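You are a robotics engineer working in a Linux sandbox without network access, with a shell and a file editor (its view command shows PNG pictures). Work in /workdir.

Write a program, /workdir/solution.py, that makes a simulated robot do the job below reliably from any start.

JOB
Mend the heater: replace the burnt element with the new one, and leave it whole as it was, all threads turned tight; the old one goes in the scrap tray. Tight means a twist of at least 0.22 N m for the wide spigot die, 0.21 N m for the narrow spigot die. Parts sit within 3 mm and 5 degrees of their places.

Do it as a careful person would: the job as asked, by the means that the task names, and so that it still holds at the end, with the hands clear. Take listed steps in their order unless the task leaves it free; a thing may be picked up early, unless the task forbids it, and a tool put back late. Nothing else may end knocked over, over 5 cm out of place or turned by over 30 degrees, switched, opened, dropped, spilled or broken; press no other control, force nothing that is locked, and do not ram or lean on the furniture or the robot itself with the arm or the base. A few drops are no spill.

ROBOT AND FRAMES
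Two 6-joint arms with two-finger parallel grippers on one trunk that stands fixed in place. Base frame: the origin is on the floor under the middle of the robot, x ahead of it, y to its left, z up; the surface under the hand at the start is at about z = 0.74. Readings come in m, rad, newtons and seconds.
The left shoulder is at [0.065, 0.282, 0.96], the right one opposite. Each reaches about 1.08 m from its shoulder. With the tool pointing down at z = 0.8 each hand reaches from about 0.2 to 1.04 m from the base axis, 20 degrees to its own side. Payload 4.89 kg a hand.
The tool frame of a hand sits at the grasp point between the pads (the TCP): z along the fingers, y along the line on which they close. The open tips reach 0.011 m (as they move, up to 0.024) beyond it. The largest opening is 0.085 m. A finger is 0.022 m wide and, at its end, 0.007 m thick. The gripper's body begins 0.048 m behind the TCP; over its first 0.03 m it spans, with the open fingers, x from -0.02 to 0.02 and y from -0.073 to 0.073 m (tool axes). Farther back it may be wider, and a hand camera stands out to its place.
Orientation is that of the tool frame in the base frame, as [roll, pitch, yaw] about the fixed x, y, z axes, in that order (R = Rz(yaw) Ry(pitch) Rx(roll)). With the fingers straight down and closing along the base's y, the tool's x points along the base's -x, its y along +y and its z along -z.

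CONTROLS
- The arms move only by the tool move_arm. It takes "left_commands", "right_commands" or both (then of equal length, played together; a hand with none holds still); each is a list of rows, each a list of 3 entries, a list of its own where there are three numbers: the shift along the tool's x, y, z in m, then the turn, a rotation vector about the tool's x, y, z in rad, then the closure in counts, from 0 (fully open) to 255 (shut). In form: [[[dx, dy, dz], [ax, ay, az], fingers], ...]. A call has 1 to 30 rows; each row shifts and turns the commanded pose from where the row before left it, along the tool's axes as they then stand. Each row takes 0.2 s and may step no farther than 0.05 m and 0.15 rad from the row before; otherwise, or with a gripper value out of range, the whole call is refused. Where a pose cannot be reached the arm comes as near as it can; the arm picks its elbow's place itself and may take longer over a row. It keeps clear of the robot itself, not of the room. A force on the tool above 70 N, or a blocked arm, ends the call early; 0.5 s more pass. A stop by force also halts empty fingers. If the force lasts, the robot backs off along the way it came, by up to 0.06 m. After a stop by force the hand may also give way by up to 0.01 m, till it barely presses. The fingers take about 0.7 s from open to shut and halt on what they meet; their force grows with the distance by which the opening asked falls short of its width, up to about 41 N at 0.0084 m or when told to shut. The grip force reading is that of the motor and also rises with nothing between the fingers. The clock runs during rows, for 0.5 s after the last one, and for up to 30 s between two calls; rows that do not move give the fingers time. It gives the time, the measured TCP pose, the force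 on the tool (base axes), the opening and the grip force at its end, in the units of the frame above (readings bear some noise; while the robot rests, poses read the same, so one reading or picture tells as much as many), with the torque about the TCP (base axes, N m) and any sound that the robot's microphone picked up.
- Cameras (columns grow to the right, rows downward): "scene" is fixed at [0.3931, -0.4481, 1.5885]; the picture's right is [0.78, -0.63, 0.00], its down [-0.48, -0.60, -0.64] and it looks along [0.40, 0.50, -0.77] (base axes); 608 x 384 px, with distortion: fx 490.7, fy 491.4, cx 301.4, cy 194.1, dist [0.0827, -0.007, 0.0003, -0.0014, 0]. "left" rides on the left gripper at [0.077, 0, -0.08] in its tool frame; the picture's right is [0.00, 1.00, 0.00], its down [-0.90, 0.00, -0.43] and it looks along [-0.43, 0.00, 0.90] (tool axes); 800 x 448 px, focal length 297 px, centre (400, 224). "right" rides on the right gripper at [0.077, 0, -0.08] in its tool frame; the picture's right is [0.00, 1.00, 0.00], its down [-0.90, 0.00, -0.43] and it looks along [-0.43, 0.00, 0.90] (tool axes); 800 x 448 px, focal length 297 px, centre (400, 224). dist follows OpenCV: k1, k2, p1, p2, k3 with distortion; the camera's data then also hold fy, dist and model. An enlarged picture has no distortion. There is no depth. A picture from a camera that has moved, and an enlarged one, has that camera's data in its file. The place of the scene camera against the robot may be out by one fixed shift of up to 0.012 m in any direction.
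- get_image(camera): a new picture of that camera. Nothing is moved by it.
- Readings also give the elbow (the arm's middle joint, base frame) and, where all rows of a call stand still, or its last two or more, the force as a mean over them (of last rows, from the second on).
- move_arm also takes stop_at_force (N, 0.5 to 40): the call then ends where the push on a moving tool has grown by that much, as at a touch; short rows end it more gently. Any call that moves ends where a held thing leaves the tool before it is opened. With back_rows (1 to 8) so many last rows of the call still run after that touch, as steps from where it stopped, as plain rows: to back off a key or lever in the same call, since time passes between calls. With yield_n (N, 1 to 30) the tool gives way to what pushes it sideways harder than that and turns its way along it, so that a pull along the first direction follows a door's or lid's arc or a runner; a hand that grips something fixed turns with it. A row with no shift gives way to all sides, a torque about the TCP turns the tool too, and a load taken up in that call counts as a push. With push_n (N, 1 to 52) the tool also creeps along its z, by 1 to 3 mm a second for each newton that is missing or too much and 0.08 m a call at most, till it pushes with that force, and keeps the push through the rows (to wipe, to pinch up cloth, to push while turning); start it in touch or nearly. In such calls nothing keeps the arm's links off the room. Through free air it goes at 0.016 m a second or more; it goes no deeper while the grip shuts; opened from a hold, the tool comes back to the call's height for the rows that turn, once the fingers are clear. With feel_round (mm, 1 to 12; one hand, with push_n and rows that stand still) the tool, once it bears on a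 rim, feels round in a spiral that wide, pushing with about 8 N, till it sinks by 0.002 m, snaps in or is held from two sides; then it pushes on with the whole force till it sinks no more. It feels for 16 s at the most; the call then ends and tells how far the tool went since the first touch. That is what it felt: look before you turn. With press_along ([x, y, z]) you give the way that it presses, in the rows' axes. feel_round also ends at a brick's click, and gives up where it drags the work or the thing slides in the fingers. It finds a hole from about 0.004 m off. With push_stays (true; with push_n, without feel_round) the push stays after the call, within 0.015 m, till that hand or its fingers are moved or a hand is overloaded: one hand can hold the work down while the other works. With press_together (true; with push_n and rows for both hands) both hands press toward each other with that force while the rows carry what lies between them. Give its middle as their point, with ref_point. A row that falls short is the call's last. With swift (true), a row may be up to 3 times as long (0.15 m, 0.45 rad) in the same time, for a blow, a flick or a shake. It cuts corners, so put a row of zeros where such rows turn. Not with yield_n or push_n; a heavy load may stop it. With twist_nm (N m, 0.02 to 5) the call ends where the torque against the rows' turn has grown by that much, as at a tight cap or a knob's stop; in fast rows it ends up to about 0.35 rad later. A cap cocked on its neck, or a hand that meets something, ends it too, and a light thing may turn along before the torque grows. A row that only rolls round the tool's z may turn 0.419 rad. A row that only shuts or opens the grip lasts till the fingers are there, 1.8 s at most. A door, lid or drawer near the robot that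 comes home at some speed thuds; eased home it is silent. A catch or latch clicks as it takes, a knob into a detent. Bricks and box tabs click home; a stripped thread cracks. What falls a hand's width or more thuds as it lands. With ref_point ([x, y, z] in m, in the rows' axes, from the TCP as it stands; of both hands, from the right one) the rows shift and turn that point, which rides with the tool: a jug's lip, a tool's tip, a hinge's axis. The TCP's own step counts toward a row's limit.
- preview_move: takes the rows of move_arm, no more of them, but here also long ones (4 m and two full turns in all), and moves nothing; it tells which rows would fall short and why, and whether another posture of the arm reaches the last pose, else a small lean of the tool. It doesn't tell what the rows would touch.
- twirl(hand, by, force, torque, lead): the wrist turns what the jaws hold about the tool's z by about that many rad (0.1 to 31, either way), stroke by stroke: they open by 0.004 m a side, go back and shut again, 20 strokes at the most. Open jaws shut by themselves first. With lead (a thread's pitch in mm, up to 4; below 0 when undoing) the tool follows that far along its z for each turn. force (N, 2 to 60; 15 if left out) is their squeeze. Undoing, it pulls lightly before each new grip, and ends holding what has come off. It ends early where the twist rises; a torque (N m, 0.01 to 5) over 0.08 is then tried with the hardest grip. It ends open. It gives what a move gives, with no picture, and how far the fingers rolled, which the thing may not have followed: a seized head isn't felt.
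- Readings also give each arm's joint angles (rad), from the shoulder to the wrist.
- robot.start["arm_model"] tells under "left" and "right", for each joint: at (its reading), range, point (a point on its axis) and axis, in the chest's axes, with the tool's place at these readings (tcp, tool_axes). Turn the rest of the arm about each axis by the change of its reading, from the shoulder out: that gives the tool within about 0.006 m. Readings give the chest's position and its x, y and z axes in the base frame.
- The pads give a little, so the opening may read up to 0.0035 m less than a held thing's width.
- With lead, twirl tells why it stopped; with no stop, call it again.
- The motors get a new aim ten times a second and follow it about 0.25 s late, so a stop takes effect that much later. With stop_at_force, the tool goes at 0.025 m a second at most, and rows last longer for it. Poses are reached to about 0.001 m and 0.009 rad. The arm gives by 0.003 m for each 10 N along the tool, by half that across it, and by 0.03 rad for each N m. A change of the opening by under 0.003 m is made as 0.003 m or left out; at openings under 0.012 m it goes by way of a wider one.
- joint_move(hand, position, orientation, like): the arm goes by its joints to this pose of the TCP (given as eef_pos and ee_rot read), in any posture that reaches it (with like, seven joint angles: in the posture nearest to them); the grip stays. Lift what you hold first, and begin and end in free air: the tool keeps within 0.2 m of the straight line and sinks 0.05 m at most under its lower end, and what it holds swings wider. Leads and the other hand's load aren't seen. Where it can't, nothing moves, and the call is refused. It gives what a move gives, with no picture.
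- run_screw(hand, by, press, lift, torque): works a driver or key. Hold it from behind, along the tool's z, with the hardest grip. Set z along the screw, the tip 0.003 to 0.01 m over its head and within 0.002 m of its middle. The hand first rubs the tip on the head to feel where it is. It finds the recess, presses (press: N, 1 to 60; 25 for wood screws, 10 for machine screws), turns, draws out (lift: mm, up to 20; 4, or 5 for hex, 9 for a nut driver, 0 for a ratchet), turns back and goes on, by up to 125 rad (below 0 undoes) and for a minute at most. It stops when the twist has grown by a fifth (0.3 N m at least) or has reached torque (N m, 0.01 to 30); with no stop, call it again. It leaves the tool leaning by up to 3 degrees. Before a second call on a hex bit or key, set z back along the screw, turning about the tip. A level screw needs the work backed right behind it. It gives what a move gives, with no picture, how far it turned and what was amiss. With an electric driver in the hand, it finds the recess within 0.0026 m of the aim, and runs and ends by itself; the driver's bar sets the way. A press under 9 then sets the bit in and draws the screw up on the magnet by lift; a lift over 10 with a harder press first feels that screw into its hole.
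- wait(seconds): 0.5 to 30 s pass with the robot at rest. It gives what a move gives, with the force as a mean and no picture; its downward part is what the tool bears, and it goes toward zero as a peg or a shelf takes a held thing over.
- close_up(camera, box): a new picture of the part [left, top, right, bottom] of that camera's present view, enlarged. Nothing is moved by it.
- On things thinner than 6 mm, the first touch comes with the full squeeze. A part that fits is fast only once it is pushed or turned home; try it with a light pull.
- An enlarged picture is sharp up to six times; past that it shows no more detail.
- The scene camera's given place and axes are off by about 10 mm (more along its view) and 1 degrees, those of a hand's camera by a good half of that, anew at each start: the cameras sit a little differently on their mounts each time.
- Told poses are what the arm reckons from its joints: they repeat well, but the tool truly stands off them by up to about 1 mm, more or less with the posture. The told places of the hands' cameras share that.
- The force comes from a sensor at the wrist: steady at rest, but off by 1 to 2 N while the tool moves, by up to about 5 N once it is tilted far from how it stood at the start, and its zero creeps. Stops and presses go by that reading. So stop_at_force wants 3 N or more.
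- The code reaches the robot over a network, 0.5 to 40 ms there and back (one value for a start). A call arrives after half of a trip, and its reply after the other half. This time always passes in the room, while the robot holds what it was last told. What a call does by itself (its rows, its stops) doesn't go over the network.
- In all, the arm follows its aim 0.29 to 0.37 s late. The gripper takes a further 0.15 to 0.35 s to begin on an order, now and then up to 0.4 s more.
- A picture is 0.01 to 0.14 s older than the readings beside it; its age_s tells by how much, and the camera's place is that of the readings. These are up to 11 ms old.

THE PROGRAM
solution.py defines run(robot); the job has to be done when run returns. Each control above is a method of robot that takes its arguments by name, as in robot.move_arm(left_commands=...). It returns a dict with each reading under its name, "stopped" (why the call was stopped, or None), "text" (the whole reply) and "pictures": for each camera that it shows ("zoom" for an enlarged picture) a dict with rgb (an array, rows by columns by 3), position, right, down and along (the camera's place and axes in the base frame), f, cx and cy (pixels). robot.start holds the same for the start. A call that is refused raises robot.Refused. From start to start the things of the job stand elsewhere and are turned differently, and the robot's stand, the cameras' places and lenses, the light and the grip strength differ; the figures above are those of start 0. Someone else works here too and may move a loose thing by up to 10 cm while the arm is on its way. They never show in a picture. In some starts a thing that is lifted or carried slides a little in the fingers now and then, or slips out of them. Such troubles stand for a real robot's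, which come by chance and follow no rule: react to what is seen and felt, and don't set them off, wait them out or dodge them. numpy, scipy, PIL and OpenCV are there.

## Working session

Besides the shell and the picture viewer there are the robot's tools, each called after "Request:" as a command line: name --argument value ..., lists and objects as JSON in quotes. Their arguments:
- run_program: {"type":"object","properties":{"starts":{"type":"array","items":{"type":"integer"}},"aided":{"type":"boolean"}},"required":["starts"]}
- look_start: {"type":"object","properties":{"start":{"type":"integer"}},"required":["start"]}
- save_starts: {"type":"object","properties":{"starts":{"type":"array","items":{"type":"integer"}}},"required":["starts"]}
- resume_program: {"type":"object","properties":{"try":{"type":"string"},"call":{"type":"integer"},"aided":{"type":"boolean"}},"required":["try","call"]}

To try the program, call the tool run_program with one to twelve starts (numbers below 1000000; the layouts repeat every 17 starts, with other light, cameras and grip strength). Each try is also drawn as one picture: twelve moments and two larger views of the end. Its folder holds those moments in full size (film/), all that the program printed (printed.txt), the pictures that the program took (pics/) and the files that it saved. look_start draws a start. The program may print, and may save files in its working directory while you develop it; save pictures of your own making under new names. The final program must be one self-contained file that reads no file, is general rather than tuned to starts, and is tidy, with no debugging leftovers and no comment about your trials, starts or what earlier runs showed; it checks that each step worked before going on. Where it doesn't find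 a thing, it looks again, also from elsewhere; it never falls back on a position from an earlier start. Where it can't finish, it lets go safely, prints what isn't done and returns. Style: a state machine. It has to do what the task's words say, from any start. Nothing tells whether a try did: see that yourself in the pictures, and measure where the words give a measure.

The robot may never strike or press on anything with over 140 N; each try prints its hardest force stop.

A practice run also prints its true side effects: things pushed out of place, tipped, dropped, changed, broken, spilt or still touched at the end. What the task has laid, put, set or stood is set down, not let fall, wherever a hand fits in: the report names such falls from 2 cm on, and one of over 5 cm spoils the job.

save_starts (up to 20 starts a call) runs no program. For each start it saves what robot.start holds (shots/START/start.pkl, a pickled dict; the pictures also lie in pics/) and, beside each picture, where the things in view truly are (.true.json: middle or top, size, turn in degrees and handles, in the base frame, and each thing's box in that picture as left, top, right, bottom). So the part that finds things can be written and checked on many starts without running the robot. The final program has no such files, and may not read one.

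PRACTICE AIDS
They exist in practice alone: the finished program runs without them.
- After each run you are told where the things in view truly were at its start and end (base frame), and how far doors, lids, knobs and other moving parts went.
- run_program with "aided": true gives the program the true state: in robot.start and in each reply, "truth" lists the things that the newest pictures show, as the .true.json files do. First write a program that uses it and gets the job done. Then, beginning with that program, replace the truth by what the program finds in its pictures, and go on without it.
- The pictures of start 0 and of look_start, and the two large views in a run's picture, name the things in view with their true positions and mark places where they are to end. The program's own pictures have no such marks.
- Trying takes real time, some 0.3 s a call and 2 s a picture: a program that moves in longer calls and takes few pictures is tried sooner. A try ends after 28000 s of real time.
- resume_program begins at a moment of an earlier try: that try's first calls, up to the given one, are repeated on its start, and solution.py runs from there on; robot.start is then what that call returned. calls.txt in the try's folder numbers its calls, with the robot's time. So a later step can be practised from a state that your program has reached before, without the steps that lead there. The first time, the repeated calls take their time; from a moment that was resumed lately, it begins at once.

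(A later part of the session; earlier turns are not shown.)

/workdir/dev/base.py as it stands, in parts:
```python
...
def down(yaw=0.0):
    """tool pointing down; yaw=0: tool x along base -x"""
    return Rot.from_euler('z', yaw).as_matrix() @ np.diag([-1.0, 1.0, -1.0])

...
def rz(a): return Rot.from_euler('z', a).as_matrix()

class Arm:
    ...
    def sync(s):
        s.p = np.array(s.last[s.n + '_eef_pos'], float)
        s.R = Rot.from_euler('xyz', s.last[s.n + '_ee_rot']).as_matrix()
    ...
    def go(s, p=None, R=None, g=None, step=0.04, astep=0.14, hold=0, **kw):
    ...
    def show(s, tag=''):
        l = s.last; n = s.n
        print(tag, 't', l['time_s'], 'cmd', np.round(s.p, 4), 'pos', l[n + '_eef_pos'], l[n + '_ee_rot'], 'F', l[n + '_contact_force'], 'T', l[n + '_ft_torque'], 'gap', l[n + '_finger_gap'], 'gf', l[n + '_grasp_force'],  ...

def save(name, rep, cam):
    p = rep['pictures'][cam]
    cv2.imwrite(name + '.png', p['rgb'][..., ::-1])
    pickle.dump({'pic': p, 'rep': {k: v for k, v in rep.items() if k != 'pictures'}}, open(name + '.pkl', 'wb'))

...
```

```bash
cd /workdir/runs/004_start1 && cut -c1-420 printed.txt | head -28
```

```text
0 0.0851 [0.6003, 0.2008, 0.7609] [0.1, 0.6, 1.1] stopped in row 14 (right hand): the force on the tool changed by as much as was asked; the commanded pose now lies on the row's line, as far along as the tool got
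40 0.0724 [0.6003, 0.1999, 0.7655] [0.3, -0.1, 0.9] stopped in row 11 (right hand): the force on the tool changed by as much as was asked; the commanded pose now lies on the row's line, as far along as the tool got
80 0.0583 [0.6, 0.2, 0.7694] [-0.1, 0.4, 1.0] stopped in row 9 (right hand): the force on the tool changed by as much as was asked; the commanded pose now lies on the row's line, as far along as the tool got
100 0.0524 [0.6001, 0.2, 0.7704] [0.2, -0.3, 1.3] stopped in row 8 (right hand): the force on the tool changed by as much as was asked; the commanded pose now lies on the row's line, as far along as the tool got
120 0.0451 [0.5999, 0.2003, 0.7717] [0.1, 0.2, 1.0] stopped in row 8 (right hand): the force on the tool changed by as much as was asked; the commanded pose now lies on the row's line, as far along as the tool got
140 0.0385 [0.5997, 0.1994, 0.7728] [0.2, 0.2, 1.0] stopped in row 7 (right hand): the force on the tool changed by as much as was asked; the commanded pose now lies on the row's line, as far along as the tool got
160 0.0312 [0.6008, 0.2004, 0.7736] [0.0, 0.4, 1.2] stopped in row 7 (right hand): the force on the tool changed by as much as was asked; the commanded pose now lies on the row's line, as far along as the tool got
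200 0.0185 [0.5997, 0.1996, 0.7741] [0.5, 0.4, 1.0] stopped in row 7 (right hand): the force on the tool changed by as much as was asked; the commanded pose now lies on the row's line, as far along as the tool got
255 0.0 [0.5998, 0.2006, 0.7742] [-0.1, 0.2, 1.1] stopped in row 7 (right hand): the force on the tool changed by as much as was asked; the commanded pose now lies on the row's line, as far along as the tool got
 t 56.3 cmd [0.684 0.106 0.838] pos [0.6839, 0.1055, 0.8375] [3.138, 0.002, -3.142] F [0.1, 0.0, 0.2] T [0.0, 0.01, 0.01] gap 0.0519 gf 0.0 stop None
 t 58.5 cmd [0.684 0.106 0.838] pos [0.6837, 0.1059, 0.8385] [3.138, 0.004, -3.142] F [-0.6, -0.2, 1.6] T [-0.05, 0.03, 0.0] gap 0.0299 gf 34.0 stop None
   truth narrow spigot die [0.684, 0.106, 0.819] -90.0 0 [0.804, 0.834]
time_s: 79.1 | right_eef_pos: [0.6837, 0.1061, 0.8391] | right_ee_rot: [3.14, 0.002, -0.01] | right_contact_force: [-0.1, 0.2, 0.1] | right_mean force: [-0.21, 0.07, 0.16] | right_ft_torque: [-0.03, -0.02, 0.0] | right_finger_gap: 0.0444 | right_grasp_force: 0.0 | right_joint angles: [0.536, 0.92, 0.0, 1.007, 1.923, 1.571, -2.594] | fingers rolled: -3.142 | strokes: 3
   truth narrow spigot die [0.683, 0.106, 0.82] 90.0 0 [0.805, 0.835]
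time_s: 100.7 | right_eef_pos: [0.6834, 0.1063, 0.8399] | right_ee_rot: [3.14, 0.003, -0.009] | right_contact_force: [-0.2, -0.1, -0.5] | right_mean force: [-0.12, -0.08, -0.33] | right_ft_torque: [0.01, -0.03, -0.01] | right_finger_gap: 0.0444 | right_grasp_force: 0.1 | right_joint angles: [0.536, 0.918, 0.0, 1.005, 1.922, 1.571, -2.597] | fingers rolled: -3.142 | strokes: 2
   truth narrow spigot die [0.683, 0.106, 0.82] -90.0 0 [0.805, 0.835]
time_s: 121.9 | right_eef_pos: [0.6828, 0.1059, 0.8408] | right_ee_rot: [3.141, 0.002, -0.009] | right_contact_force: [0.1, 0.0, 0.2] | right_mean force: [0.15, 0.1, 0.17] | right_ft_torque: [0.0, 0.01, 0.0] | right_finger_gap: 0.0444 | right_grasp_force: 0.1 | right_joint angles: [0.536, 0.915, 0.0, 1.012, 1.925, 1.571, -2.597] | fingers rolled: -3.142 | strokes: 2
   truth narrow spigot die [0.683, 0.106, 0.821] 90.0 0 [0.806, 0.836]
time_s: 143.4 | right_eef_pos: [0.6839, 0.1061, 0.8417] | right_ee_rot: [3.142, -0.002, -0.008] | right_contact_force: [-0.4, 0.1, -0.1] | right_mean force: [-0.42, 0.13, -0.17] | right_ft_torque: [-0.02, -0.06, 0.01] | right_finger_gap: 0.0444 | right_grasp_force: 0.0 | right_joint angles: [0.536, 0.916, 0.0, 1.009, 1.925, 1.571, -2.597] | fingers rolled: -3.142 | strokes: 2
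   truth narrow spigot die [0.683, 0.106, 0.821] -90.0 0 [0.806, 0.836]
time_s: 165.2 | right_eef_pos: [0.6834, 0.1061, 0.8423] | right_ee_rot: [-3.138, -0.002, -0.01] | right_contact_force: [0.1, 0.2, -0.1] | right_mean force: [-0.03, 0.17, -0.13] | right_ft_torque: [-0.04, 0.02, 0.0] | right_finger_gap: 0.0444 | right_grasp_force: 0.1 | right_joint angles: [0.536, 0.913, 0.0, 1.011, 1.927, 1.569, -2.595] | fingers rolled: -3.142 | strokes: 2
   truth narrow spigot die [0.684, 0.106, 0.822] 90.0 0 [0.807, 0.837]
time_s: 186.7 | right_eef_pos: [0.6843, 0.1061, 0.8433] | right_ee_rot: [3.141, 0.0, -0.011] | right_contact_force: [-0.2, 0.1, 0.0] | right_mean force: [-0.24, 0.11, -0.07] | right_ft_torque: [-0.01, -0.03, 0.0] | right_finger_gap: 0.0444 | right_grasp_force: 0.1 | right_joint angles: [0.536, 0.915, 0.0, 1.004, 1.92, 1.571, -2.595] | fingers rolled: -3.142 | strokes: 2
   truth narrow spigot die [0.684, 0.106, 0.823] -90.0 0 [0.808, 0.838]
time_s: 208.2 | right_eef_pos: [0.6832, 0.1059, 0.8442] | right_ee_rot: [-3.138, 0.002, -0.016] | right_contact_force: [-0.1, 0.4, -0.2] | right_mean force: [-0.2, 0.44, -0.15] | right_ft_torque: [-0.06, -0.02, 0.0] | right_finger_gap: 0.0444 | right_grasp_force: 0.0 | right_joint angles: [0.534, 0.911, 0.0, 1.009, 1.922, 1.567, -2.592] | fingers rolled: -3.142 | strokes: 2
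   truth narrow spigot die [0.684, 0.106, 0.823] 89.0 0 [0.808, 0.838]
time_s: 229.7 | right_eef_pos: [0.6841, 0.1063, 0.8449] | right_ee_rot: [3.138, 0.003, -0.019] | right_contact_force: [-0.2, 0.3, -0.1] | right_mean force: [-0.1, 0.29, -0.11] | right_ft_torque: [-0.05, -0.02, 0.0] | right_finger_gap: 0.0444 | right_grasp_force: 0.0 | right_joint angles: [0.536, 0.916, 0.0, 0.997, 1.908, 1.573, -2.587] | fingers rolled: -3.142 | strokes: 2
   truth narrow spigot die [0.683, 0.106, 0.824] -91.0 0 [0.809, 0.839]
```

View /workdir/runs/004_start1/b.png

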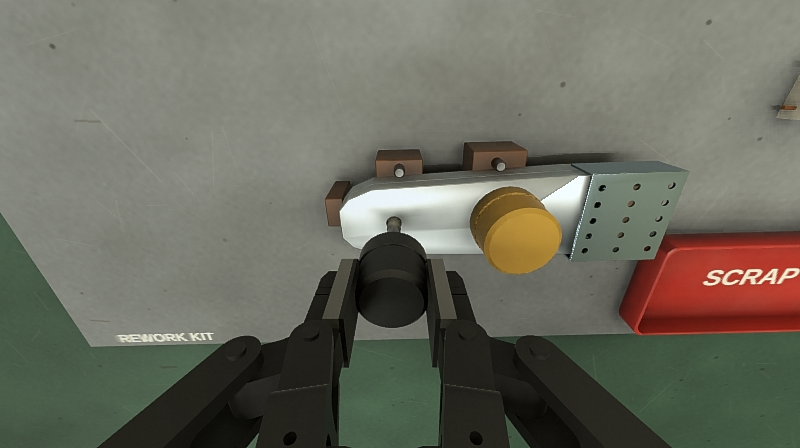

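```bash
cd /workdir && cat >> dev/base.py <<'EOF'

def tr(A, *names):
    r = A.r.get_image(camera=A.n)
    for t in (r['truth']['things'] if isinstance(r['truth'], dict) else r['truth']):
        if any(t['name'].startswith(n) for n in names): print('   truth', t['name'], t.get('centre'), t['yaw'], t.get('tilt'), t.get('foot_top_z'))
    return r
def counts(gap): return int(np.clip(round(np.interp(gap, [0, .0185, .0312, .0385, .0451, .0524, .0583, .0724, .0851], [255, 200, 160, 140, 120, 100, 80, 40, 0])), 0, 255))
def tip(gap): return np.interp(gap, [0, .0185, .0312, .0385, .0451, .0524, .0583, .0724, .0851], [.0242, .0241, .0236, .0228, .0217, .0204, .0194, .0155, .0109])
def grip(A, g):
    A.g = g; A.last = A.r.move_arm(**{A.n + '_commands': [[[0,0,0],[0,0,0],g]]})
def roll(A, ang, dz=0.0, step=0.41, **kw):
    n = int(math.ceil(abs(ang) / step))
    A.last = A.r.move_arm(**{A.n + '_commands': [[[0,0,dz/n],[0,0,ang/n],A.g]] * n}, **kw)
    if A.last['stopped']: A.sync()
    else:
        A.p = A.p + A.R[:, 2] * dz; A.R = A.R @ rz(ang)
def q7(A): return A.last[A.n + '_joint angles'][6]
EOF
cat > dev/e1.py <<'EOF'
import time
def unscrew(A, P, w, name):
    A.go([P[0], P[1], 0.89], down(), g=counts(w + 0.014)); print(A.last['text'].split('\n')[-3], q7(A))
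    roll(A, 2.0); print(A.last['text'].split('\n')[-3], q7(A))
    A.go([P[0], P[1], 0.838], step=0.02); A.show()
    for k in range(8):
        grip(A, 255); A.show('closed')
        if k == 0:
            roll(A, -0.3, step=0.03); A.show('first')
            roll(A, -3.9, -0.00067)
        else: roll(A, -4.2, -0.00067)
        A.show('turned'); tr(A, name)
        if k == 7: break
        grip(A, counts(w + 0.010)); roll(A, 4.2)
    for k in range(6):
        A.go(A.p + [0, 0, 0.001], hold=2); A.show('pull'); 
    tr(A, name, 'groov')
def park(A, P, z, w):
    A.go([P[0], P[1], A.p[2]], down())
    A.go([P[0], P[1], z + 0.005], step=0.02); A.go([P[0], P[1], z - 0.005], step=0.001, stop_at_force=3); A.show('parked')
    grip(A, counts(w + 0.014)); A.go(A.p + [0, 0, 0.06])
def run(robot):
    t0 = time.time()
    A = Arm(robot, 'right'); L = Arm(robot, 'left')
    A.go([0.55, -0.35, 1.0], down())
    unscrew(L, [0.684, 0.106], 0.030, 'narrow')
    L.go(L.p + [0, 0, 0.03], step=0.002, stop_at_force=6); L.show(); tr(L, 'narrow', 'groov')
    park(L, [0.76, 0.24], 0.784, 0.03); tr(L, 'narrow')
    print('real', time.time() - t0)
EOF
cat dev/base.py dev/e1.py > solution.py
```

```text
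(no output)
```

Request:
run_program --starts '[1]' --aided true

```text
start 1: the program ran to its end; ended at 95 s after 58 calls; force stops 0; side effects: none; picture: runs/005_start1/film.png
truly, at the start (base frame, m): element middle [0.747, -0.241, 0.76], turned 87.0 degrees; flat plate half middle [0.684, 0.063, 0.799], turned -90.0 degrees; perforated heat shield middle [0.684, -0.028, 0.799], turned -90.0 degrees; wide spigot die middle [0.684, 0.04, 0.819], turned -90.0 degrees; narrow spigot die middle [0.684, 0.106, 0.819], turned -90.0 degrees; burnt element middle [0.684, 0.047, 0.796], turned -90.0 degrees; scrap top [0.599, -0.203, 0.754], turned -90.0 degrees; scrap tray middle [0.599, -0.203, 0.762], turned -90.0 degrees; grooved plate half middle [0.684, 0.041, 0.797], turned -90.0 degrees; rework kit board middle [0.694, 0.042, 0.765], turned -90.0 degrees; rework kit leaflet middle [0.977, 0.079, 0.873], turned -90.0 degrees
truly, at the end (base frame, m): element middle [0.747, -0.241, 0.76], turned 87.0 degrees; flat plate half middle [0.685, 0.063, 0.799], turned -90.0 degrees; perforated heat shield middle [0.685, -0.028, 0.799], turned -90.0 degrees; wide spigot die middle [0.685, 0.04, 0.819], turned -90.0 degrees; narrow spigot die middle [0.761, 0.24, 0.765], turned -89.0 degrees; burnt element middle [0.685, 0.047, 0.796], turned -90.0 degrees; scrap top [0.599, -0.203, 0.754], turned -90.0 degrees; grooved plate half middle [0.685, 0.041, 0.797], turned -90.0 degrees; rework kit board middle [0.694, 0.042, 0.765], turned -90.0 degrees; rework kit leaflet middle [0.977, 0.079, 0.873], turned -90.0 degrees; scrap tray middle [0.599, -0.203, 0.762], turned -90.0 degrees
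] T [0.09, -0.01, 0.02] gap 0.0297 gf 33.8 stop None
turned t 64.7 cmd [0.684  0.106  0.8427] pos [0.6839, 0.1061, 0.8461] [-3.141, 0.003, -0.942] F [-0.1, 0.5, 0.0] T [-0.07, -0.01, -0.01] gap 0.0297 gf 34.0 stop None
   truth narrow spigot die [0.685, 0.106, 0.825] 155.0 0 [0.81, 0.84]
closed t 70.2 cmd [0.684  0.106  0.8427] pos [0.6839, 0.1061, 0.8463] [-3.138, 0.0, 1.144] F [-0.2, 0.3, 0.6] T [-0.06, -0.03, -0.01] gap 0.0297 gf 33.9 stop None
turned t 73.1 cmd [0.684  0.106  0.8434] pos [0.6839, 0.1061, 0.8466] [-3.14, 0.002, -0.941] F [-0.2, -0.4, 0.9] T [0.03, 0.01, 0.01] gap 0.0297 gf 33.6 stop None
   truth narrow spigot die [0.685, 0.106, 0.824] 37.0 0 [0.809, 0.839]
pull t 74.4 cmd [0.684  0.106  0.8444] pos [0.6841, 0.1063, 0.8476] [-3.14, 0.002, -0.939] F [0.1, -0.2, 0.6] T [0.02, 0.02, 0.0] gap 0.0297 gf 34.1 stop None
pull t 75.7 cmd [0.684  0.106  0.8454] pos [0.6843, 0.106, 0.8484] [-3.14, 0.002, -0.939] F [-0.2, 0.2, -0.4] T [-0.03, -0.01, 0.0] gap 0.0297 gf 34.0 stop None
pull t 77.0 cmd [0.684  0.106  0.8464] pos [0.6842, 0.1062, 0.8495] [-3.14, 0.002, -0.939] F [0.0, 0.1, -0.8] T [-0.03, 0.01, 0.01] gap 0.0297 gf 34.0 stop None
pull t 78.3 cmd [0.684  0.106  0.8474] pos [0.6842, 0.1062, 0.8506] [-3.14, 0.002, -0.939] F [-0.1, -0.1, -0.9] T [0.0, 0.0, 0.0] gap 0.0297 gf 33.4 stop None
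pull t 79.6 cmd [0.684  0.106  0.8484] pos [0.6842, 0.1062, 0.8516] [-3.14, 0.002, -0.939] F [-0.4, 0.0, -0.9] T [-0.01, -0.04, 0.0] gap 0.0297 gf 33.9 stop None
pull t 80.8 cmd [0.684  0.106  0.8494] pos [0.6841, 0.1064, 0.8524] [-3.14, 0.002, -0.939] F [-0.4, -0.1, -1.1] T [0.0, -0.05, 0.01] gap 0.0297 gf 33.8 stop None
   truth narrow spigot die [0.685, 0.106, 0.83] 37.0 0 [0.815, 0.845]
   truth grooved plate half [0.685, 0.041, 0.797] -90.0 0 [0.78, 0.814]
 t 84.6 cmd [0.684  0.106  0.8794] pos [0.6839, 0.1063, 0.883] [-3.14, 0.002, -0.939] F [-0.3, -0.1, -0.5] T [0.0, -0.05, 0.0] gap 0.0297 gf 34.1 stop None
   truth narrow spigot die [0.685, 0.106, 0.861] 37.0 0 [0.846, 0.876]
   truth grooved plate half [0.685, 0.041, 0.797] -90.0 0 [0.78, 0.814]
parked t 92.4 cmd [0.7603 0.2404 0.7873] pos [0.7603, 0.2404, 0.7873] [-3.14, 0.0, -3.14] F [-0.3, 0.0, 0.3] T [0.02, -0.04, 0.01] gap 0.0297 gf 33.7 stop stopped in row 9 (left hand): the force on the tool changed by as much as was asked; the commanded pose now lies on the row's line, as far along as the tool got
   truth narrow spigot die [0.761, 0.24, 0.765] -89.0 0 [0.75, 0.78]
real 148.56006264686584
```

```bash
cd /workdir/runs/005_start1 && cut -c1-250 printed.txt | sed 's/cmd \[[^]]*\]//' | head -32
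```

```text
left joints allow a turn about the tool's z of: [3.316, -2.793] 0.274
left joints allow a turn about the tool's z of: [1.222, -4.712] -1.726
 t 6.4  pos [0.6841, 0.1059, 0.8382] [-3.138, 0.0, 1.143] F [0.0, 0.3, -0.2] T [-0.06, 0.0, -0.01] gap 0.044 gf 0.1 stop None
closed t 7.9  pos [0.6839, 0.106, 0.838] [-3.138, 0.0, 1.143] F [-0.7, 0.3, 0.0] T [0.0, 0.04, 0.02] gap 0.0299 gf 33.7 stop None
first t 10.6  pos [0.6839, 0.1061, 0.838] [-3.14, 0.0, 1.438] F [-1.5, 0.0, -0.3] T [0.0, -0.11, -0.03] gap 0.0299 gf 33.8 stop None
turned t 13.3  pos [0.684, 0.106, 0.8387] [-3.14, 0.002, -0.942] F [-3.1, 0.1, 0.8] T [0.02, 0.0, -0.03] gap 0.0299 gf 34.2 stop None
   truth narrow spigot die [0.685, 0.106, 0.82] 150.0 0 [0.805, 0.835]
closed t 19.0  pos [0.684, 0.106, 0.8389] [-3.138, 0.003, 1.143] F [-2.4, 1.6, 1.0] T [-0.06, 0.04, -0.01] gap 0.0297 gf 34.2 stop None
turned t 21.9  pos [0.684, 0.1059, 0.8398] [-3.14, 0.0, -0.942] F [-0.2, 0.1, -0.9] T [0.0, 0.03, -0.03] gap 0.0297 gf 33.9 stop None
   truth narrow spigot die [0.685, 0.106, 0.821] 31.0 0 [0.806, 0.836]
closed t 27.7  pos [0.6838, 0.1061, 0.8399] [3.14, 0.003, 1.141] F [-0.7, 0.7, -0.4] T [-0.03, 0.05, -0.03] gap 0.0293 gf 33.8 stop None
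turned t 30.6  pos [0.6839, 0.1061, 0.8406] [3.138, 0.004, -0.942] F [-2.5, -0.1, -1.2] T [0.06, 0.11, -0.03] gap 0.0293 gf 33.6 stop None
   truth narrow spigot die [0.685, 0.106, 0.822] -88.0 0 [0.806, 0.837]
closed t 36.1  pos [0.6838, 0.1063, 0.8414] [-3.138, 0.0, 1.141] F [-1.9, 0.7, 0.4] T [0.02, 0.02, -0.01] gap 0.0297 gf 34.2 stop None
turned t 39.2  pos [0.6839, 0.1056, 0.8423] [-3.14, 0.002, -0.943] F [0.2, 0.2, -0.9] T [-0.03, 0.01, -0.04] gap 0.0297 gf 34.1 stop None
   truth narrow spigot die [0.685, 0.106, 0.822] 152.0 0 [0.807, 0.837]
closed t 44.5  pos [0.6838, 0.1061, 0.8426] [-3.14, 0.002, 1.142] F [-0.8, 0.9, 0.2] T [-0.06, 0.0, 0.0] gap 0.0297 gf 33.6 stop None
turned t 47.4  pos [0.6838, 0.1059, 0.8436] [3.142, 0.004, -0.946] F [-0.4, 0.4, 0.4] T [-0.06, -0.06, -0.03] gap 0.0297 gf 33.9 stop None
   truth narrow spigot die [0.685, 0.106, 0.823] 33.0 0 [0.808, 0.838]
closed t 53.1  pos [0.6838, 0.106, 0.8438] [-3.138, 0.0, 1.14] F [-0.3, 0.4, 0.0] T [-0.04, -0.01, -0.01] gap 0.0293 gf 33.3 stop None
turned t 56.2  pos [0.6838, 0.1062, 0.8446] [-3.14, 0.002, -0.944] F [-2.4, 0.9, 0.5] T [-0.09, 0.06, -0.02] gap 0.0293 gf 33.6 stop None
   truth narrow spigot die [0.685, 0.106, 0.824] -86.0 0 [0.809, 0.839]
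closed t 61.7  pos [0.6839, 0.1062, 0.8446] [-3.14, 0.003, 1.14] F [-2.3, 0.5, 0.1] T [0.09, -0.01, 0.02] gap 0.0297 gf 33.8 stop None
turned t 64.7  pos [0.6839, 0.1061, 0.8461] [-3.141, 0.003, -0.942] F [-0.1, 0.5, 0.0] T [-0.07, -0.01, -0.01] gap 0.0297 gf 34.0 stop None
   truth narrow spigot die [0.685, 0.106, 0.825] 155.0 0 [0.81, 0.84]
closed t 70.2  pos [0.6839, 0.1061, 0.8463] [-3.138, 0.0, 1.144] F [-0.2, 0.3, 0.6] T [-0.06, -0.03, -0.01] gap 0.0297 gf 33.9 stop None
turned t 73.1  pos [0.6839, 0.1061, 0.8466] [-3.14, 0.002, -0.941] F [-0.2, -0.4, 0.9] T [0.03, 0.01, 0.01] gap 0.0297 gf 33.6 stop None
   truth narrow spigot die [0.685, 0.106, 0.824] 37.0 0 [0.809, 0.839]
pull t 74.4  pos [0.6841, 0.1063, 0.8476] [-3.14, 0.002, -0.939] F [0.1, -0.2, 0.6] T [0.02, 0.02, 0.0] gap 0.0297 gf 34.1 stop None
pull t 75.7  pos [0.6843, 0.106, 0.8484] [-3.14, 0.002, -0.939] F [-0.2, 0.2, -0.4] T [-0.03, -0.01, 0.0] gap 0.0297 gf 34.0 stop None
pull t 77.0  pos [0.6842, 0.1062, 0.8495] [-3.14, 0.002, -0.939] F [0.0, 0.1, -0.8] T [-0.03, 0.01, 0.01] gap 0.0297 gf 34.0 stop None
pull t 78.3  pos [0.6842, 0.1062, 0.8506] [-3.14, 0.002, -0.939] F [-0.1, -0.1, -0.9] T [0.0, 0.0, 0.0] gap 0.0297 gf 33.4 stop None
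```

```bash
cd /workdir && cat > dev/e1.py <<'EOF'
import time
def unscrew(A, P, w, name):
    A.sync(); A.go([P[0], P[1], 0.89], down(), g=counts(w + 0.014))
    roll(A, 2.8)
    A.go([P[0], P[1], 0.838], step=0.02); A.show()
    for k in range(6):
        grip(A, 255); A.show('closed')
        roll(A, -5.3, -0.00105)
        A.show('turned')
        if k == 5: break
        grip(A, counts(w + 0.010)); A.show('open'); roll(A, 5.3); A.show('back')
    tr(A, name, 'groov')
def park(A, P, z, w, R=None):
    A.sync(); A.go([P[0], P[1], A.p[2]], down() if R is None else R)
    A.go([P[0], P[1], z + 0.004], step=0.02); A.go([P[0], P[1], z - 0.005], step=0.002, stop_at_force=3); A.show('parked')
    grip(A, counts(w + 0.014)); A.go(A.p + [0, 0, 0.06])
def pick(A, P, R, ztip, w, name):
    A.sync(); A.go([P[0], P[1], 0.88], R, g=counts(w + 0.014))
    save(name + '_above', tr(A, name), A.n)
    A.go([P[0], P[1], ztip + tip(w)], step=0.02); A.show()
    save(name + '_open', tr(A, name), A.n)
    grip(A, 255); A.show('closed')
    for k in range(3):
        A.go(A.p + [0, 0, 0.002], step=0.001, hold=2); A.show('lift')
    A.go(A.p + [0, 0, 0.03], step=0.003, stop_at_force=15); A.show('lift')
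    save(name + '_held', tr(A, name, 'groov'), A.n)
def run(robot):
    t0 = time.time()
    A = Arm(robot, 'right'); L = Arm(robot, 'left')
    unscrew(L, [0.6845, 0.040], 0.040, 'wide')
    L.go(L.p + [0, 0, 0.03], step=0.002, stop_at_force=6); L.show(); save('wide_held', tr(L, 'wide', 'groov'), 'left')
    park(L, [0.76, 0.32], 0.786, 0.04); tr(L, 'wide')
    L.go([0.6, 0.4, 0.95])
    print('real', time.time() - t0)
    A.go([0.684, -0.1, 0.95])
    pick(A, [0.6845, -0.028], down(-math.pi/2), 0.796, 0.056, 'perf')
    park(A, [0.79, -0.08], 0.779, 0.056, down(-math.pi/2)); save('perf_parked', tr(A, 'perf'), 'right')
    A.go([0.6, -0.3, 0.95])
    pick(L, [0.6845, 0.060], down(math.pi/2), 0.7955, 0.048, 'flat')
    park(L, [0.62, 0.27], 0.773, 0.048, down(math.pi/2)); save('flat_parked', tr(L, 'flat'), 'left')
    L.go([0.6, 0.4, 0.95])
    pick(A, [0.6845, -0.021], down(-math.pi/2), 0.796, 0.040, 'burnt')
    print('real', time.time() - t0)
EOF
cat dev/base.py dev/e1.py > solution.py; tail -2 runs/005_start1/calls.txt
```

```text
57 94.8 s move_arm
58 94.8 s get_image
```

Request:
resume_program --try "005_start1" --call 57 --aided true

```text
start 1: the program ran to its end; ended at 231 s after 80 calls; force stops 0; side effects: rw burnt is still touched; picture: runs/006_start1/film.png
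truly, at the start (base frame, m): element middle [0.747, -0.241, 0.76], turned 87.0 degrees; flat plate half middle [0.684, 0.063, 0.799], turned -90.0 degrees; perforated heat shield middle [0.684, -0.028, 0.799], turned -90.0 degrees; wide spigot die middle [0.684, 0.04, 0.819], turned -90.0 degrees; narrow spigot die middle [0.684, 0.106, 0.819], turned -90.0 degrees; burnt element middle [0.684, 0.047, 0.796], turned -90.0 degrees; scrap top [0.599, -0.203, 0.754], turned -90.0 degrees; scrap tray middle [0.599, -0.203, 0.762], turned -90.0 degrees; grooved plate half middle [0.684, 0.041, 0.797], turned -90.0 degrees; rework kit board middle [0.694, 0.042, 0.765], turned -90.0 degrees; rework kit leaflet middle [0.977, 0.079, 0.873], turned -90.0 degrees
truly, at the end (base frame, m): element middle [0.747, -0.241, 0.76], turned 87.0 degrees; flat plate half middle [0.621, 0.273, 0.755], turned -89.0 degrees; perforated heat shield middle [0.79, -0.081, 0.761], turned -89.0 degrees; wide spigot die middle [0.76, 0.32, 0.765], turned 149.0 degrees; narrow spigot die middle [0.761, 0.24, 0.765], turned -89.0 degrees; burnt element middle [0.684, 0.047, 0.832], turned -90.0 degrees; scrap top [0.599, -0.203, 0.754], turned -90.0 degrees; grooved plate half middle [0.684, 0.041, 0.797], turned -89.0 degrees; rework kit board middle [0.694, 0.042, 0.765], turned -90.0 degrees; scrap tray middle [0.599, -0.203, 0.762], turned -90.0 degrees; rework kit leaflet middle [0.977, 0.079, 0.873], turned -90.0 degrees
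[-0.06, 0.01, 0.01] gap 0.0484 gf 33.9 stop None
lift t 203.4 cmd [0.6845 0.06   0.8187] pos [0.6843, 0.0595, 0.8182] [3.138, 0.002, -1.574] F [-0.2, 0.2, -2.2] T [-0.01, -0.03, 0.0] gap 0.0484 gf 33.5 stop None
lift t 204.9 cmd [0.6845 0.06   0.8207] pos [0.6841, 0.0598, 0.8198] [3.138, 0.002, -1.574] F [0.1, 0.3, -2.3] T [-0.05, 0.01, 0.0] gap 0.0484 gf 33.5 stop None
lift t 206.4 cmd [0.6845 0.06   0.8227] pos [0.6843, 0.0599, 0.8219] [3.138, 0.002, -1.574] F [-0.1, 0.7, -2.4] T [-0.11, -0.03, 0.0] gap 0.0484 gf 33.2 stop None
lift t 209.1 cmd [0.6845 0.06   0.8527] pos [0.6843, 0.0598, 0.8528] [3.138, 0.002, -1.574] F [0.4, 0.4, -2.8] T [-0.06, 0.07, -0.01] gap 0.0484 gf 33.6 stop None
   truth flat plate half [0.685, 0.063, 0.835] -89.0 0 [0.83, 0.84]
   truth grooved plate half [0.684, 0.041, 0.797] -89.0 0 [0.78, 0.814]
parked t 214.0 cmd [0.6201 0.27   0.7728] pos [0.6201, 0.27, 0.7728] [3.138, -0.002, -1.566] F [0.0, 0.5, 0.3] T [-0.06, 0.02, 0.01] gap 0.0484 gf 33.6 stop stopped in row 5 (left hand): the force on the tool changed by as much as was asked; the commanded pose now lies on the row's line, as far along as the tool got
   truth flat plate half [0.621, 0.273, 0.755] -89.0 0 [0.75, 0.76]
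   truth burnt element [0.684, 0.047, 0.796] -89.0 0 [0.784, 0.808]
 t 222.0 cmd [ 0.6845 -0.021   0.8186] pos [0.685, -0.0211, 0.8176] [-3.138, 0.003, 1.572] F [0.2, 0.5, 0.6] T [-0.07, 0.01, 0.01] gap 0.0532 gf 0.2 stop None
   truth burnt element [0.684, 0.047, 0.796] -89.0 0 [0.784, 0.808]
closed t 223.5 cmd [ 0.6845 -0.021   0.8186] pos [0.685, -0.0212, 0.8173] [-3.138, 0.003, 1.572] F [-0.2, 0.4, 0.8] T [-0.05, -0.01, 0.03] gap 0.04 gf 33.8 stop None
lift t 225.0 cmd [ 0.6845 -0.021   0.8206] pos [0.6849, -0.021, 0.8192] [-3.138, 0.005, 1.572] F [0.0, 0.2, -0.3] T [-0.06, 0.0, 0.0] gap 0.04 gf 34.2 stop None
lift t 226.5 cmd [ 0.6845 -0.021   0.8226] pos [0.6849, -0.021, 0.8208] [-3.138, 0.005, 1.572] F [0.1, 0.4, -0.4] T [-0.08, 0.01, 0.0] gap 0.04 gf 33.7 stop None
lift t 228.0 cmd [ 0.6845 -0.021   0.8246] pos [0.6847, -0.021, 0.8226] [-3.138, 0.005, 1.572] F [0.0, 0.0, -0.9] T [-0.03, 0.0, -0.01] gap 0.04 gf 34.2 stop None
lift t 230.7 cmd [ 0.6845 -0.021   0.8546] pos [0.6849, -0.0211, 0.8531] [-3.138, 0.005, 1.572] F [-0.4, 0.3, -1.3] T [-0.07, -0.06, 0.0] gap 0.04 gf 33.7 stop None
   truth burnt element [0.684, 0.047, 0.832] -90.0 0 [0.82, 0.844]
   truth grooved plate half [0.684, 0.041, 0.797] -89.0 0 [0.78, 0.814]
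real 217.34995245933533
```

```bash
cd /workdir/runs/006* && pwd && cut -c1-200 printed.txt | sed 's/cmd \[[^]]*\]//; s/stop None//' | head -70
```

```text
/workdir/runs/006_start1
 t 100.2  pos [0.6838, 0.0397, 0.8377] [-3.14, 0.0, 0.341] F [-0.2, 0.7, -0.1] T [-0.1, -0.02, 0.01] gap 0.0532 gf 0.0 
closed t 102.4  pos [0.6838, 0.0397, 0.8387] [-3.14, 0.0, 0.341] F [-1.4, 1.8, 3.2] T [0.27, 0.22, 0.11] gap 0.0396 gf 33.9 
turned t 105.8  pos [0.6837, 0.0402, 0.8397] [-3.14, 0.003, -0.644] F [-0.7, 0.1, -0.1] T [-0.03, -0.09, -0.03] gap 0.0396 gf 33.6 
open t 107.1  pos [0.6837, 0.0401, 0.8397] [-3.14, 0.003, -0.644] F [-0.5, 0.2, 0.2] T [-0.05, -0.06, 0.01] gap 0.0495 gf 0.1 
back t 110.4  pos [0.6836, 0.0401, 0.8399] [3.14, 0.0, 0.337] F [0.2, -0.2, -0.3] T [0.02, 0.03, 0.0] gap 0.0495 gf 0.0 
closed t 112.4  pos [0.6836, 0.0401, 0.84] [3.14, 0.0, 0.335] F [-0.1, -0.5, -0.3] T [-0.04, -0.01, 0.0] gap 0.0392 gf 33.1 
turned t 115.7  pos [0.6838, 0.0401, 0.8412] [3.14, 0.002, -0.646] F [0.5, 0.2, -0.8] T [-0.06, 0.07, -0.04] gap 0.0392 gf 32.8 
open t 116.8  pos [0.6838, 0.0401, 0.8412] [3.14, 0.002, -0.646] F [-0.1, 0.2, -0.8] T [-0.04, 0.0, 0.0] gap 0.0493 gf 0.0 
back t 120.0  pos [0.6836, 0.0401, 0.8409] [3.14, -0.002, 0.339] F [-0.4, 0.0, -0.3] T [0.0, -0.05, 0.02] gap 0.0493 gf 0.0 
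closed t 121.5  pos [0.6837, 0.0401, 0.8412] [3.14, -0.002, 0.339] F [0.3, -0.1, -0.2] T [-0.02, 0.04, -0.01] gap 0.0396 gf 33.8 
turned t 124.8  pos [0.6838, 0.04, 0.8422] [3.14, 0.004, -0.648] F [-0.1, -0.1, 0.4] T [-0.02, -0.01, -0.03] gap 0.0396 gf 34.1 
open t 126.1  pos [0.6837, 0.04, 0.8423] [-3.138, -0.003, -0.646] F [-0.2, -0.1, -0.1] T [0.01, -0.03, 0.0] gap 0.0495 gf 0.1 
back t 129.6  pos [0.6837, 0.0399, 0.8422] [-3.14, 0.002, 0.341] F [-0.7, 0.3, 0.3] T [-0.04, -0.09, 0.01] gap 0.0495 gf 0.1 
closed t 131.6  pos [0.6837, 0.0399, 0.8423] [-3.14, 0.002, 0.341] F [-0.5, 0.2, 0.0] T [-0.02, -0.07, -0.01] gap 0.0392 gf 33.8 
turned t 134.9  pos [0.6839, 0.0401, 0.8433] [-3.14, 0.003, -0.649] F [-0.3, 0.8, -0.7] T [-0.12, -0.05, -0.02] gap 0.0392 gf 33.4 
open t 136.2  pos [0.6839, 0.0401, 0.8433] [-3.14, 0.003, -0.647] F [-0.3, 0.6, -0.9] T [-0.1, -0.04, 0.0] gap 0.0493 gf 0.0 
back t 139.5  pos [0.6838, 0.04, 0.8435] [3.14, 0.0, 0.337] F [0.0, -0.4, -0.7] T [0.06, 0.03, 0.0] gap 0.0493 gf 0.1 
closed t 141.5  pos [0.6838, 0.04, 0.8437] [3.14, 0.0, 0.335] F [0.0, -0.3, -0.6] T [0.04, 0.02, 0.0] gap 0.0396 gf 33.7 
turned t 144.8  pos [0.6835, 0.0402, 0.8445] [-3.14, 0.004, -0.641] F [0.3, 0.9, 0.0] T [-0.15, 0.11, 0.0] gap 0.0396 gf 33.5 
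open t 145.9  pos [0.6835, 0.0402, 0.8446] [-3.14, 0.004, -0.641] F [0.6, 0.8, -0.2] T [-0.13, 0.1, 0.0] gap 0.0495 gf 0.1 
back t 149.2  pos [0.6835, 0.0401, 0.8448] [-3.138, -0.002, 0.342] F [-0.2, 0.0, -0.7] T [0.0, -0.01, 0.01] gap 0.0495 gf 0.1 
closed t 151.2  pos [0.6835, 0.04, 0.8448] [-3.138, -0.002, 0.342] F [-0.3, -0.2, -0.7] T [0.0, -0.02, 0.0] gap 0.0392 gf 33.9 
turned t 154.4  pos [0.6838, 0.0399, 0.8453] [3.14, 0.002, -0.648] F [-0.8, 0.4, -0.2] T [-0.07, -0.08, 0.02] gap 0.0392 gf 33.5 
   truth wide spigot die [0.684, 0.04, 0.825] -68.0 0 [0.809, 0.84]
   truth grooved plate half [0.684, 0.041, 0.797] -89.0 0 [0.78, 0.814]
 t 158.2  pos [0.6838, 0.0399, 0.8763] [3.14, 0.002, -0.646] F [-0.2, 0.7, -1.9] T [-0.09, -0.04, 0.01] gap 0.0392 gf 33.7 
   truth wide spigot die [0.684, 0.04, 0.855] -68.0 0 [0.84, 0.87]
   truth grooved plate half [0.684, 0.041, 0.797] -89.0 0 [0.78, 0.814]
parked t 165.6  pos [0.7596, 0.3204, 0.7858] [3.139, 0.0, -3.134] F [-0.6, 0.2, 0.9] T [-0.05, -0.05, 0.01] gap 0.0392 gf 33.5 stop stopped in row 5 (left hand): the force on
   truth wide spigot die [0.76, 0.32, 0.765] 149.0 0 [0.75, 0.78]
real 131.53247356414795
   truth perforated heat shield [0.686, -0.028, 0.799] -89.0 0 [0.787, 0.81]
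 t 177.0  pos [0.6855, -0.0286, 0.8163] [-3.14, -0.001, 1.573] F [-0.1, 0.2, 0.5] T [-0.03, -0.03, 0.02] gap 0.0693 gf 0.1 
   truth perforated heat shield [0.686, -0.028, 0.799] -89.0 0 [0.787, 0.81]
closed t 179.0  pos [0.6854, -0.0284, 0.8163] [-3.142, -0.001, 1.573] F [-0.2, -0.2, 0.5] T [-0.02, -0.05, 0.01] gap 0.0563 gf 33.7 
lift t 180.5  pos [0.6853, -0.028, 0.8168] [3.142, 0.002, 1.572] F [0.0, 0.5, -3.9] T [-0.15, 0.0, 0.01] gap 0.0563 gf 33.5 
lift t 182.0  pos [0.685, -0.0281, 0.8181] [3.141, 0.007, 1.572] F [-0.1, 1.5, -6.1] T [-0.3, -0.04, -0.01] gap 0.0561 gf 33.6 
lift t 183.5  pos [0.6852, -0.0278, 0.8202] [3.141, 0.007, 1.571] F [0.0, 1.6, -6.8] T [-0.31, -0.02, -0.03] gap 0.0561 gf 33.3 
lift t 186.2  pos [0.6854, -0.0277, 0.8525] [3.141, -0.002, 1.573] F [-0.4, 0.0, -1.1] T [0.0, -0.05, 0.0] gap 0.0561 gf 33.9 
   truth perforated heat shield [0.685, -0.028, 0.835] -89.0 1 [0.823, 0.846]
   truth grooved plate half [0.684, 0.041, 0.797] -89.0 0 [0.78, 0.814]
parked t 190.5  pos [0.7898, -0.0806, 0.7795] [3.141, -0.002, 1.573] F [-0.1, 0.0, 1.0] T [0.0, -0.03, 0.02] gap 0.0561 gf 33.4 stop stopped in row 5 (right hand): the for
   truth perforated heat shield [0.79, -0.081, 0.761] -89.0 0 [0.75, 0.772]
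   truth flat plate half [0.684, 0.063, 0.799] -89.0 0 [0.794, 0.804]
 t 199.9  pos [0.6841, 0.0596, 0.8167] [3.138, 0.002, -1.574] F [0.1, 0.3, 0.2] T [-0.05, 0.02, 0.01] gap 0.062 gf 0.2 
   truth flat plate half [0.684, 0.063, 0.799] -89.0 0 [0.794, 0.804]
closed t 201.9  pos [0.6841, 0.0596, 0.8167] [3.138, 0.002, -1.574] F [0.1, 0.3, 0.3] T [-0.06, 0.01, 0.01] gap 0.0484 gf 33.9 
lift t 203.4  pos [0.6843, 0.0595, 0.8182] [3.138, 0.002, -1.574] F [-0.2, 0.2, -2.2] T [-0.01, -0.03, 0.0] gap 0.0484 gf 33.5 
lift t 204.9  pos [0.6841, 0.0598, 0.8198] [3.138, 0.002, -1.574] F [0.1, 0.3, -2.3] T [-0.05, 0.01, 0.0] gap 0.0484 gf 33.5 
lift t 206.4  pos [0.6843, 0.0599, 0.8219] [3.138, 0.002, -1.574] F [-0.1, 0.7, -2.4] T [-0.11, -0.03, 0.0] gap 0.0484 gf 33.2 
lift t 209.1  pos [0.6843, 0.0598, 0.8528] [3.138, 0.002, -1.574] F [0.4, 0.4, -2.8] T [-0.06, 0.07, -0.01] gap 0.0484 gf 33.6 
   truth flat plate half [0.685, 0.063, 0.835] -89.0 0 [0.83, 0.84]
   truth grooved plate half [0.684, 0.041, 0.797] -89.0 0 [0.78, 0.814]
parked t 214.0  pos [0.6201, 0.27, 0.7728] [3.138, -0.002, -1.566] F [0.0, 0.5, 0.3] T [-0.06, 0.02, 0.01] gap 0.0484 gf 33.6 stop stopped in row 5 (left hand): the force on 
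   truth flat plate half [0.621, 0.273, 0.755] -89.0 0 [0.75, 0.76]
   truth burnt element [0.684, 0.047, 0.796] -89.0 0 [0.784, 0.808]
 t 222.0  pos [0.685, -0.0211, 0.8176] [-3.138, 0.003, 1.572] F [0.2, 0.5, 0.6] T [-0.07, 0.01, 0.01] gap 0.0532 gf 0.2 
   truth burnt element [0.684, 0.047, 0.796] -89.0 0 [0.784, 0.808]
closed t 223.5  pos [0.685, -0.0212, 0.8173] [-3.138, 0.003, 1.572] F [-0.2, 0.4, 0.8] T [-0.05, -0.01, 0.03] gap 0.04 gf 33.8 
lift t 225.0  pos [0.6849, -0.021, 0.8192] [-3.138, 0.005, 1.572] F [0.0, 0.2, -0.3] T [-0.06, 0.0, 0.0] gap 0.04 gf 34.2 
lift t 226.5  pos [0.6849, -0.021, 0.8208] [-3.138, 0.005, 1.572] F [0.1, 0.4, -0.4] T [-0.08, 0.01, 0.0] gap 0.04 gf 33.7 
lift t 228.0  pos [0.6847, -0.021, 0.8226] [-3.138, 0.005, 1.572] F [0.0, 0.0, -0.9] T [-0.03, 0.0, -0.01] gap 0.04 gf 34.2 
lift t 230.7  pos [0.6849, -0.0211, 0.8531] [-3.138, 0.005, 1.572] F [-0.4, 0.3, -1.3] T [-0.07, -0.06, 0.0] gap 0.04 gf 33.7 
   truth burnt element [0.684, 0.047, 0.832] -90.0 0 [0.82, 0.844]
   truth grooved plate half [0.684, 0.041, 0.797] -89.0 0 [0.78, 0.814]
real 217.34995245933533
```

```bash
cd /workdir/runs/006_start1 && cat > /workdir/dev/grid.py <<'EOF'
import sys, cv2, numpy as np
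out, nc, sc = sys.argv[1], int(sys.argv[2]), float(sys.argv[3])
ims = []
for f in sys.argv[4:]:
    im = cv2.imread(f); im = cv2.resize(im, (int(800 * sc), int(448 * sc)), interpolation=cv2.INTER_AREA)
    cv2.putText(im, f.split('/')[-1][:-4], (4, 16), 0, 0.5, (0, 255, 255), 1); ims.append(im)
while len(ims) % nc: ims.append(np.zeros_like(ims[0]))
cv2.imwrite(out, np.vstack([np.hstack(ims[i:i + nc]) for i in range(0, len(ims), nc)]))
EOF
python3 /workdir/dev/grid.py /tmp/a.png 2 1 wide_held.png perf_held.png perf_parked.png flat_held.png flat_parked.png burnt_above.png burnt_open.png burnt_held.png
```

```text
(no output)
```

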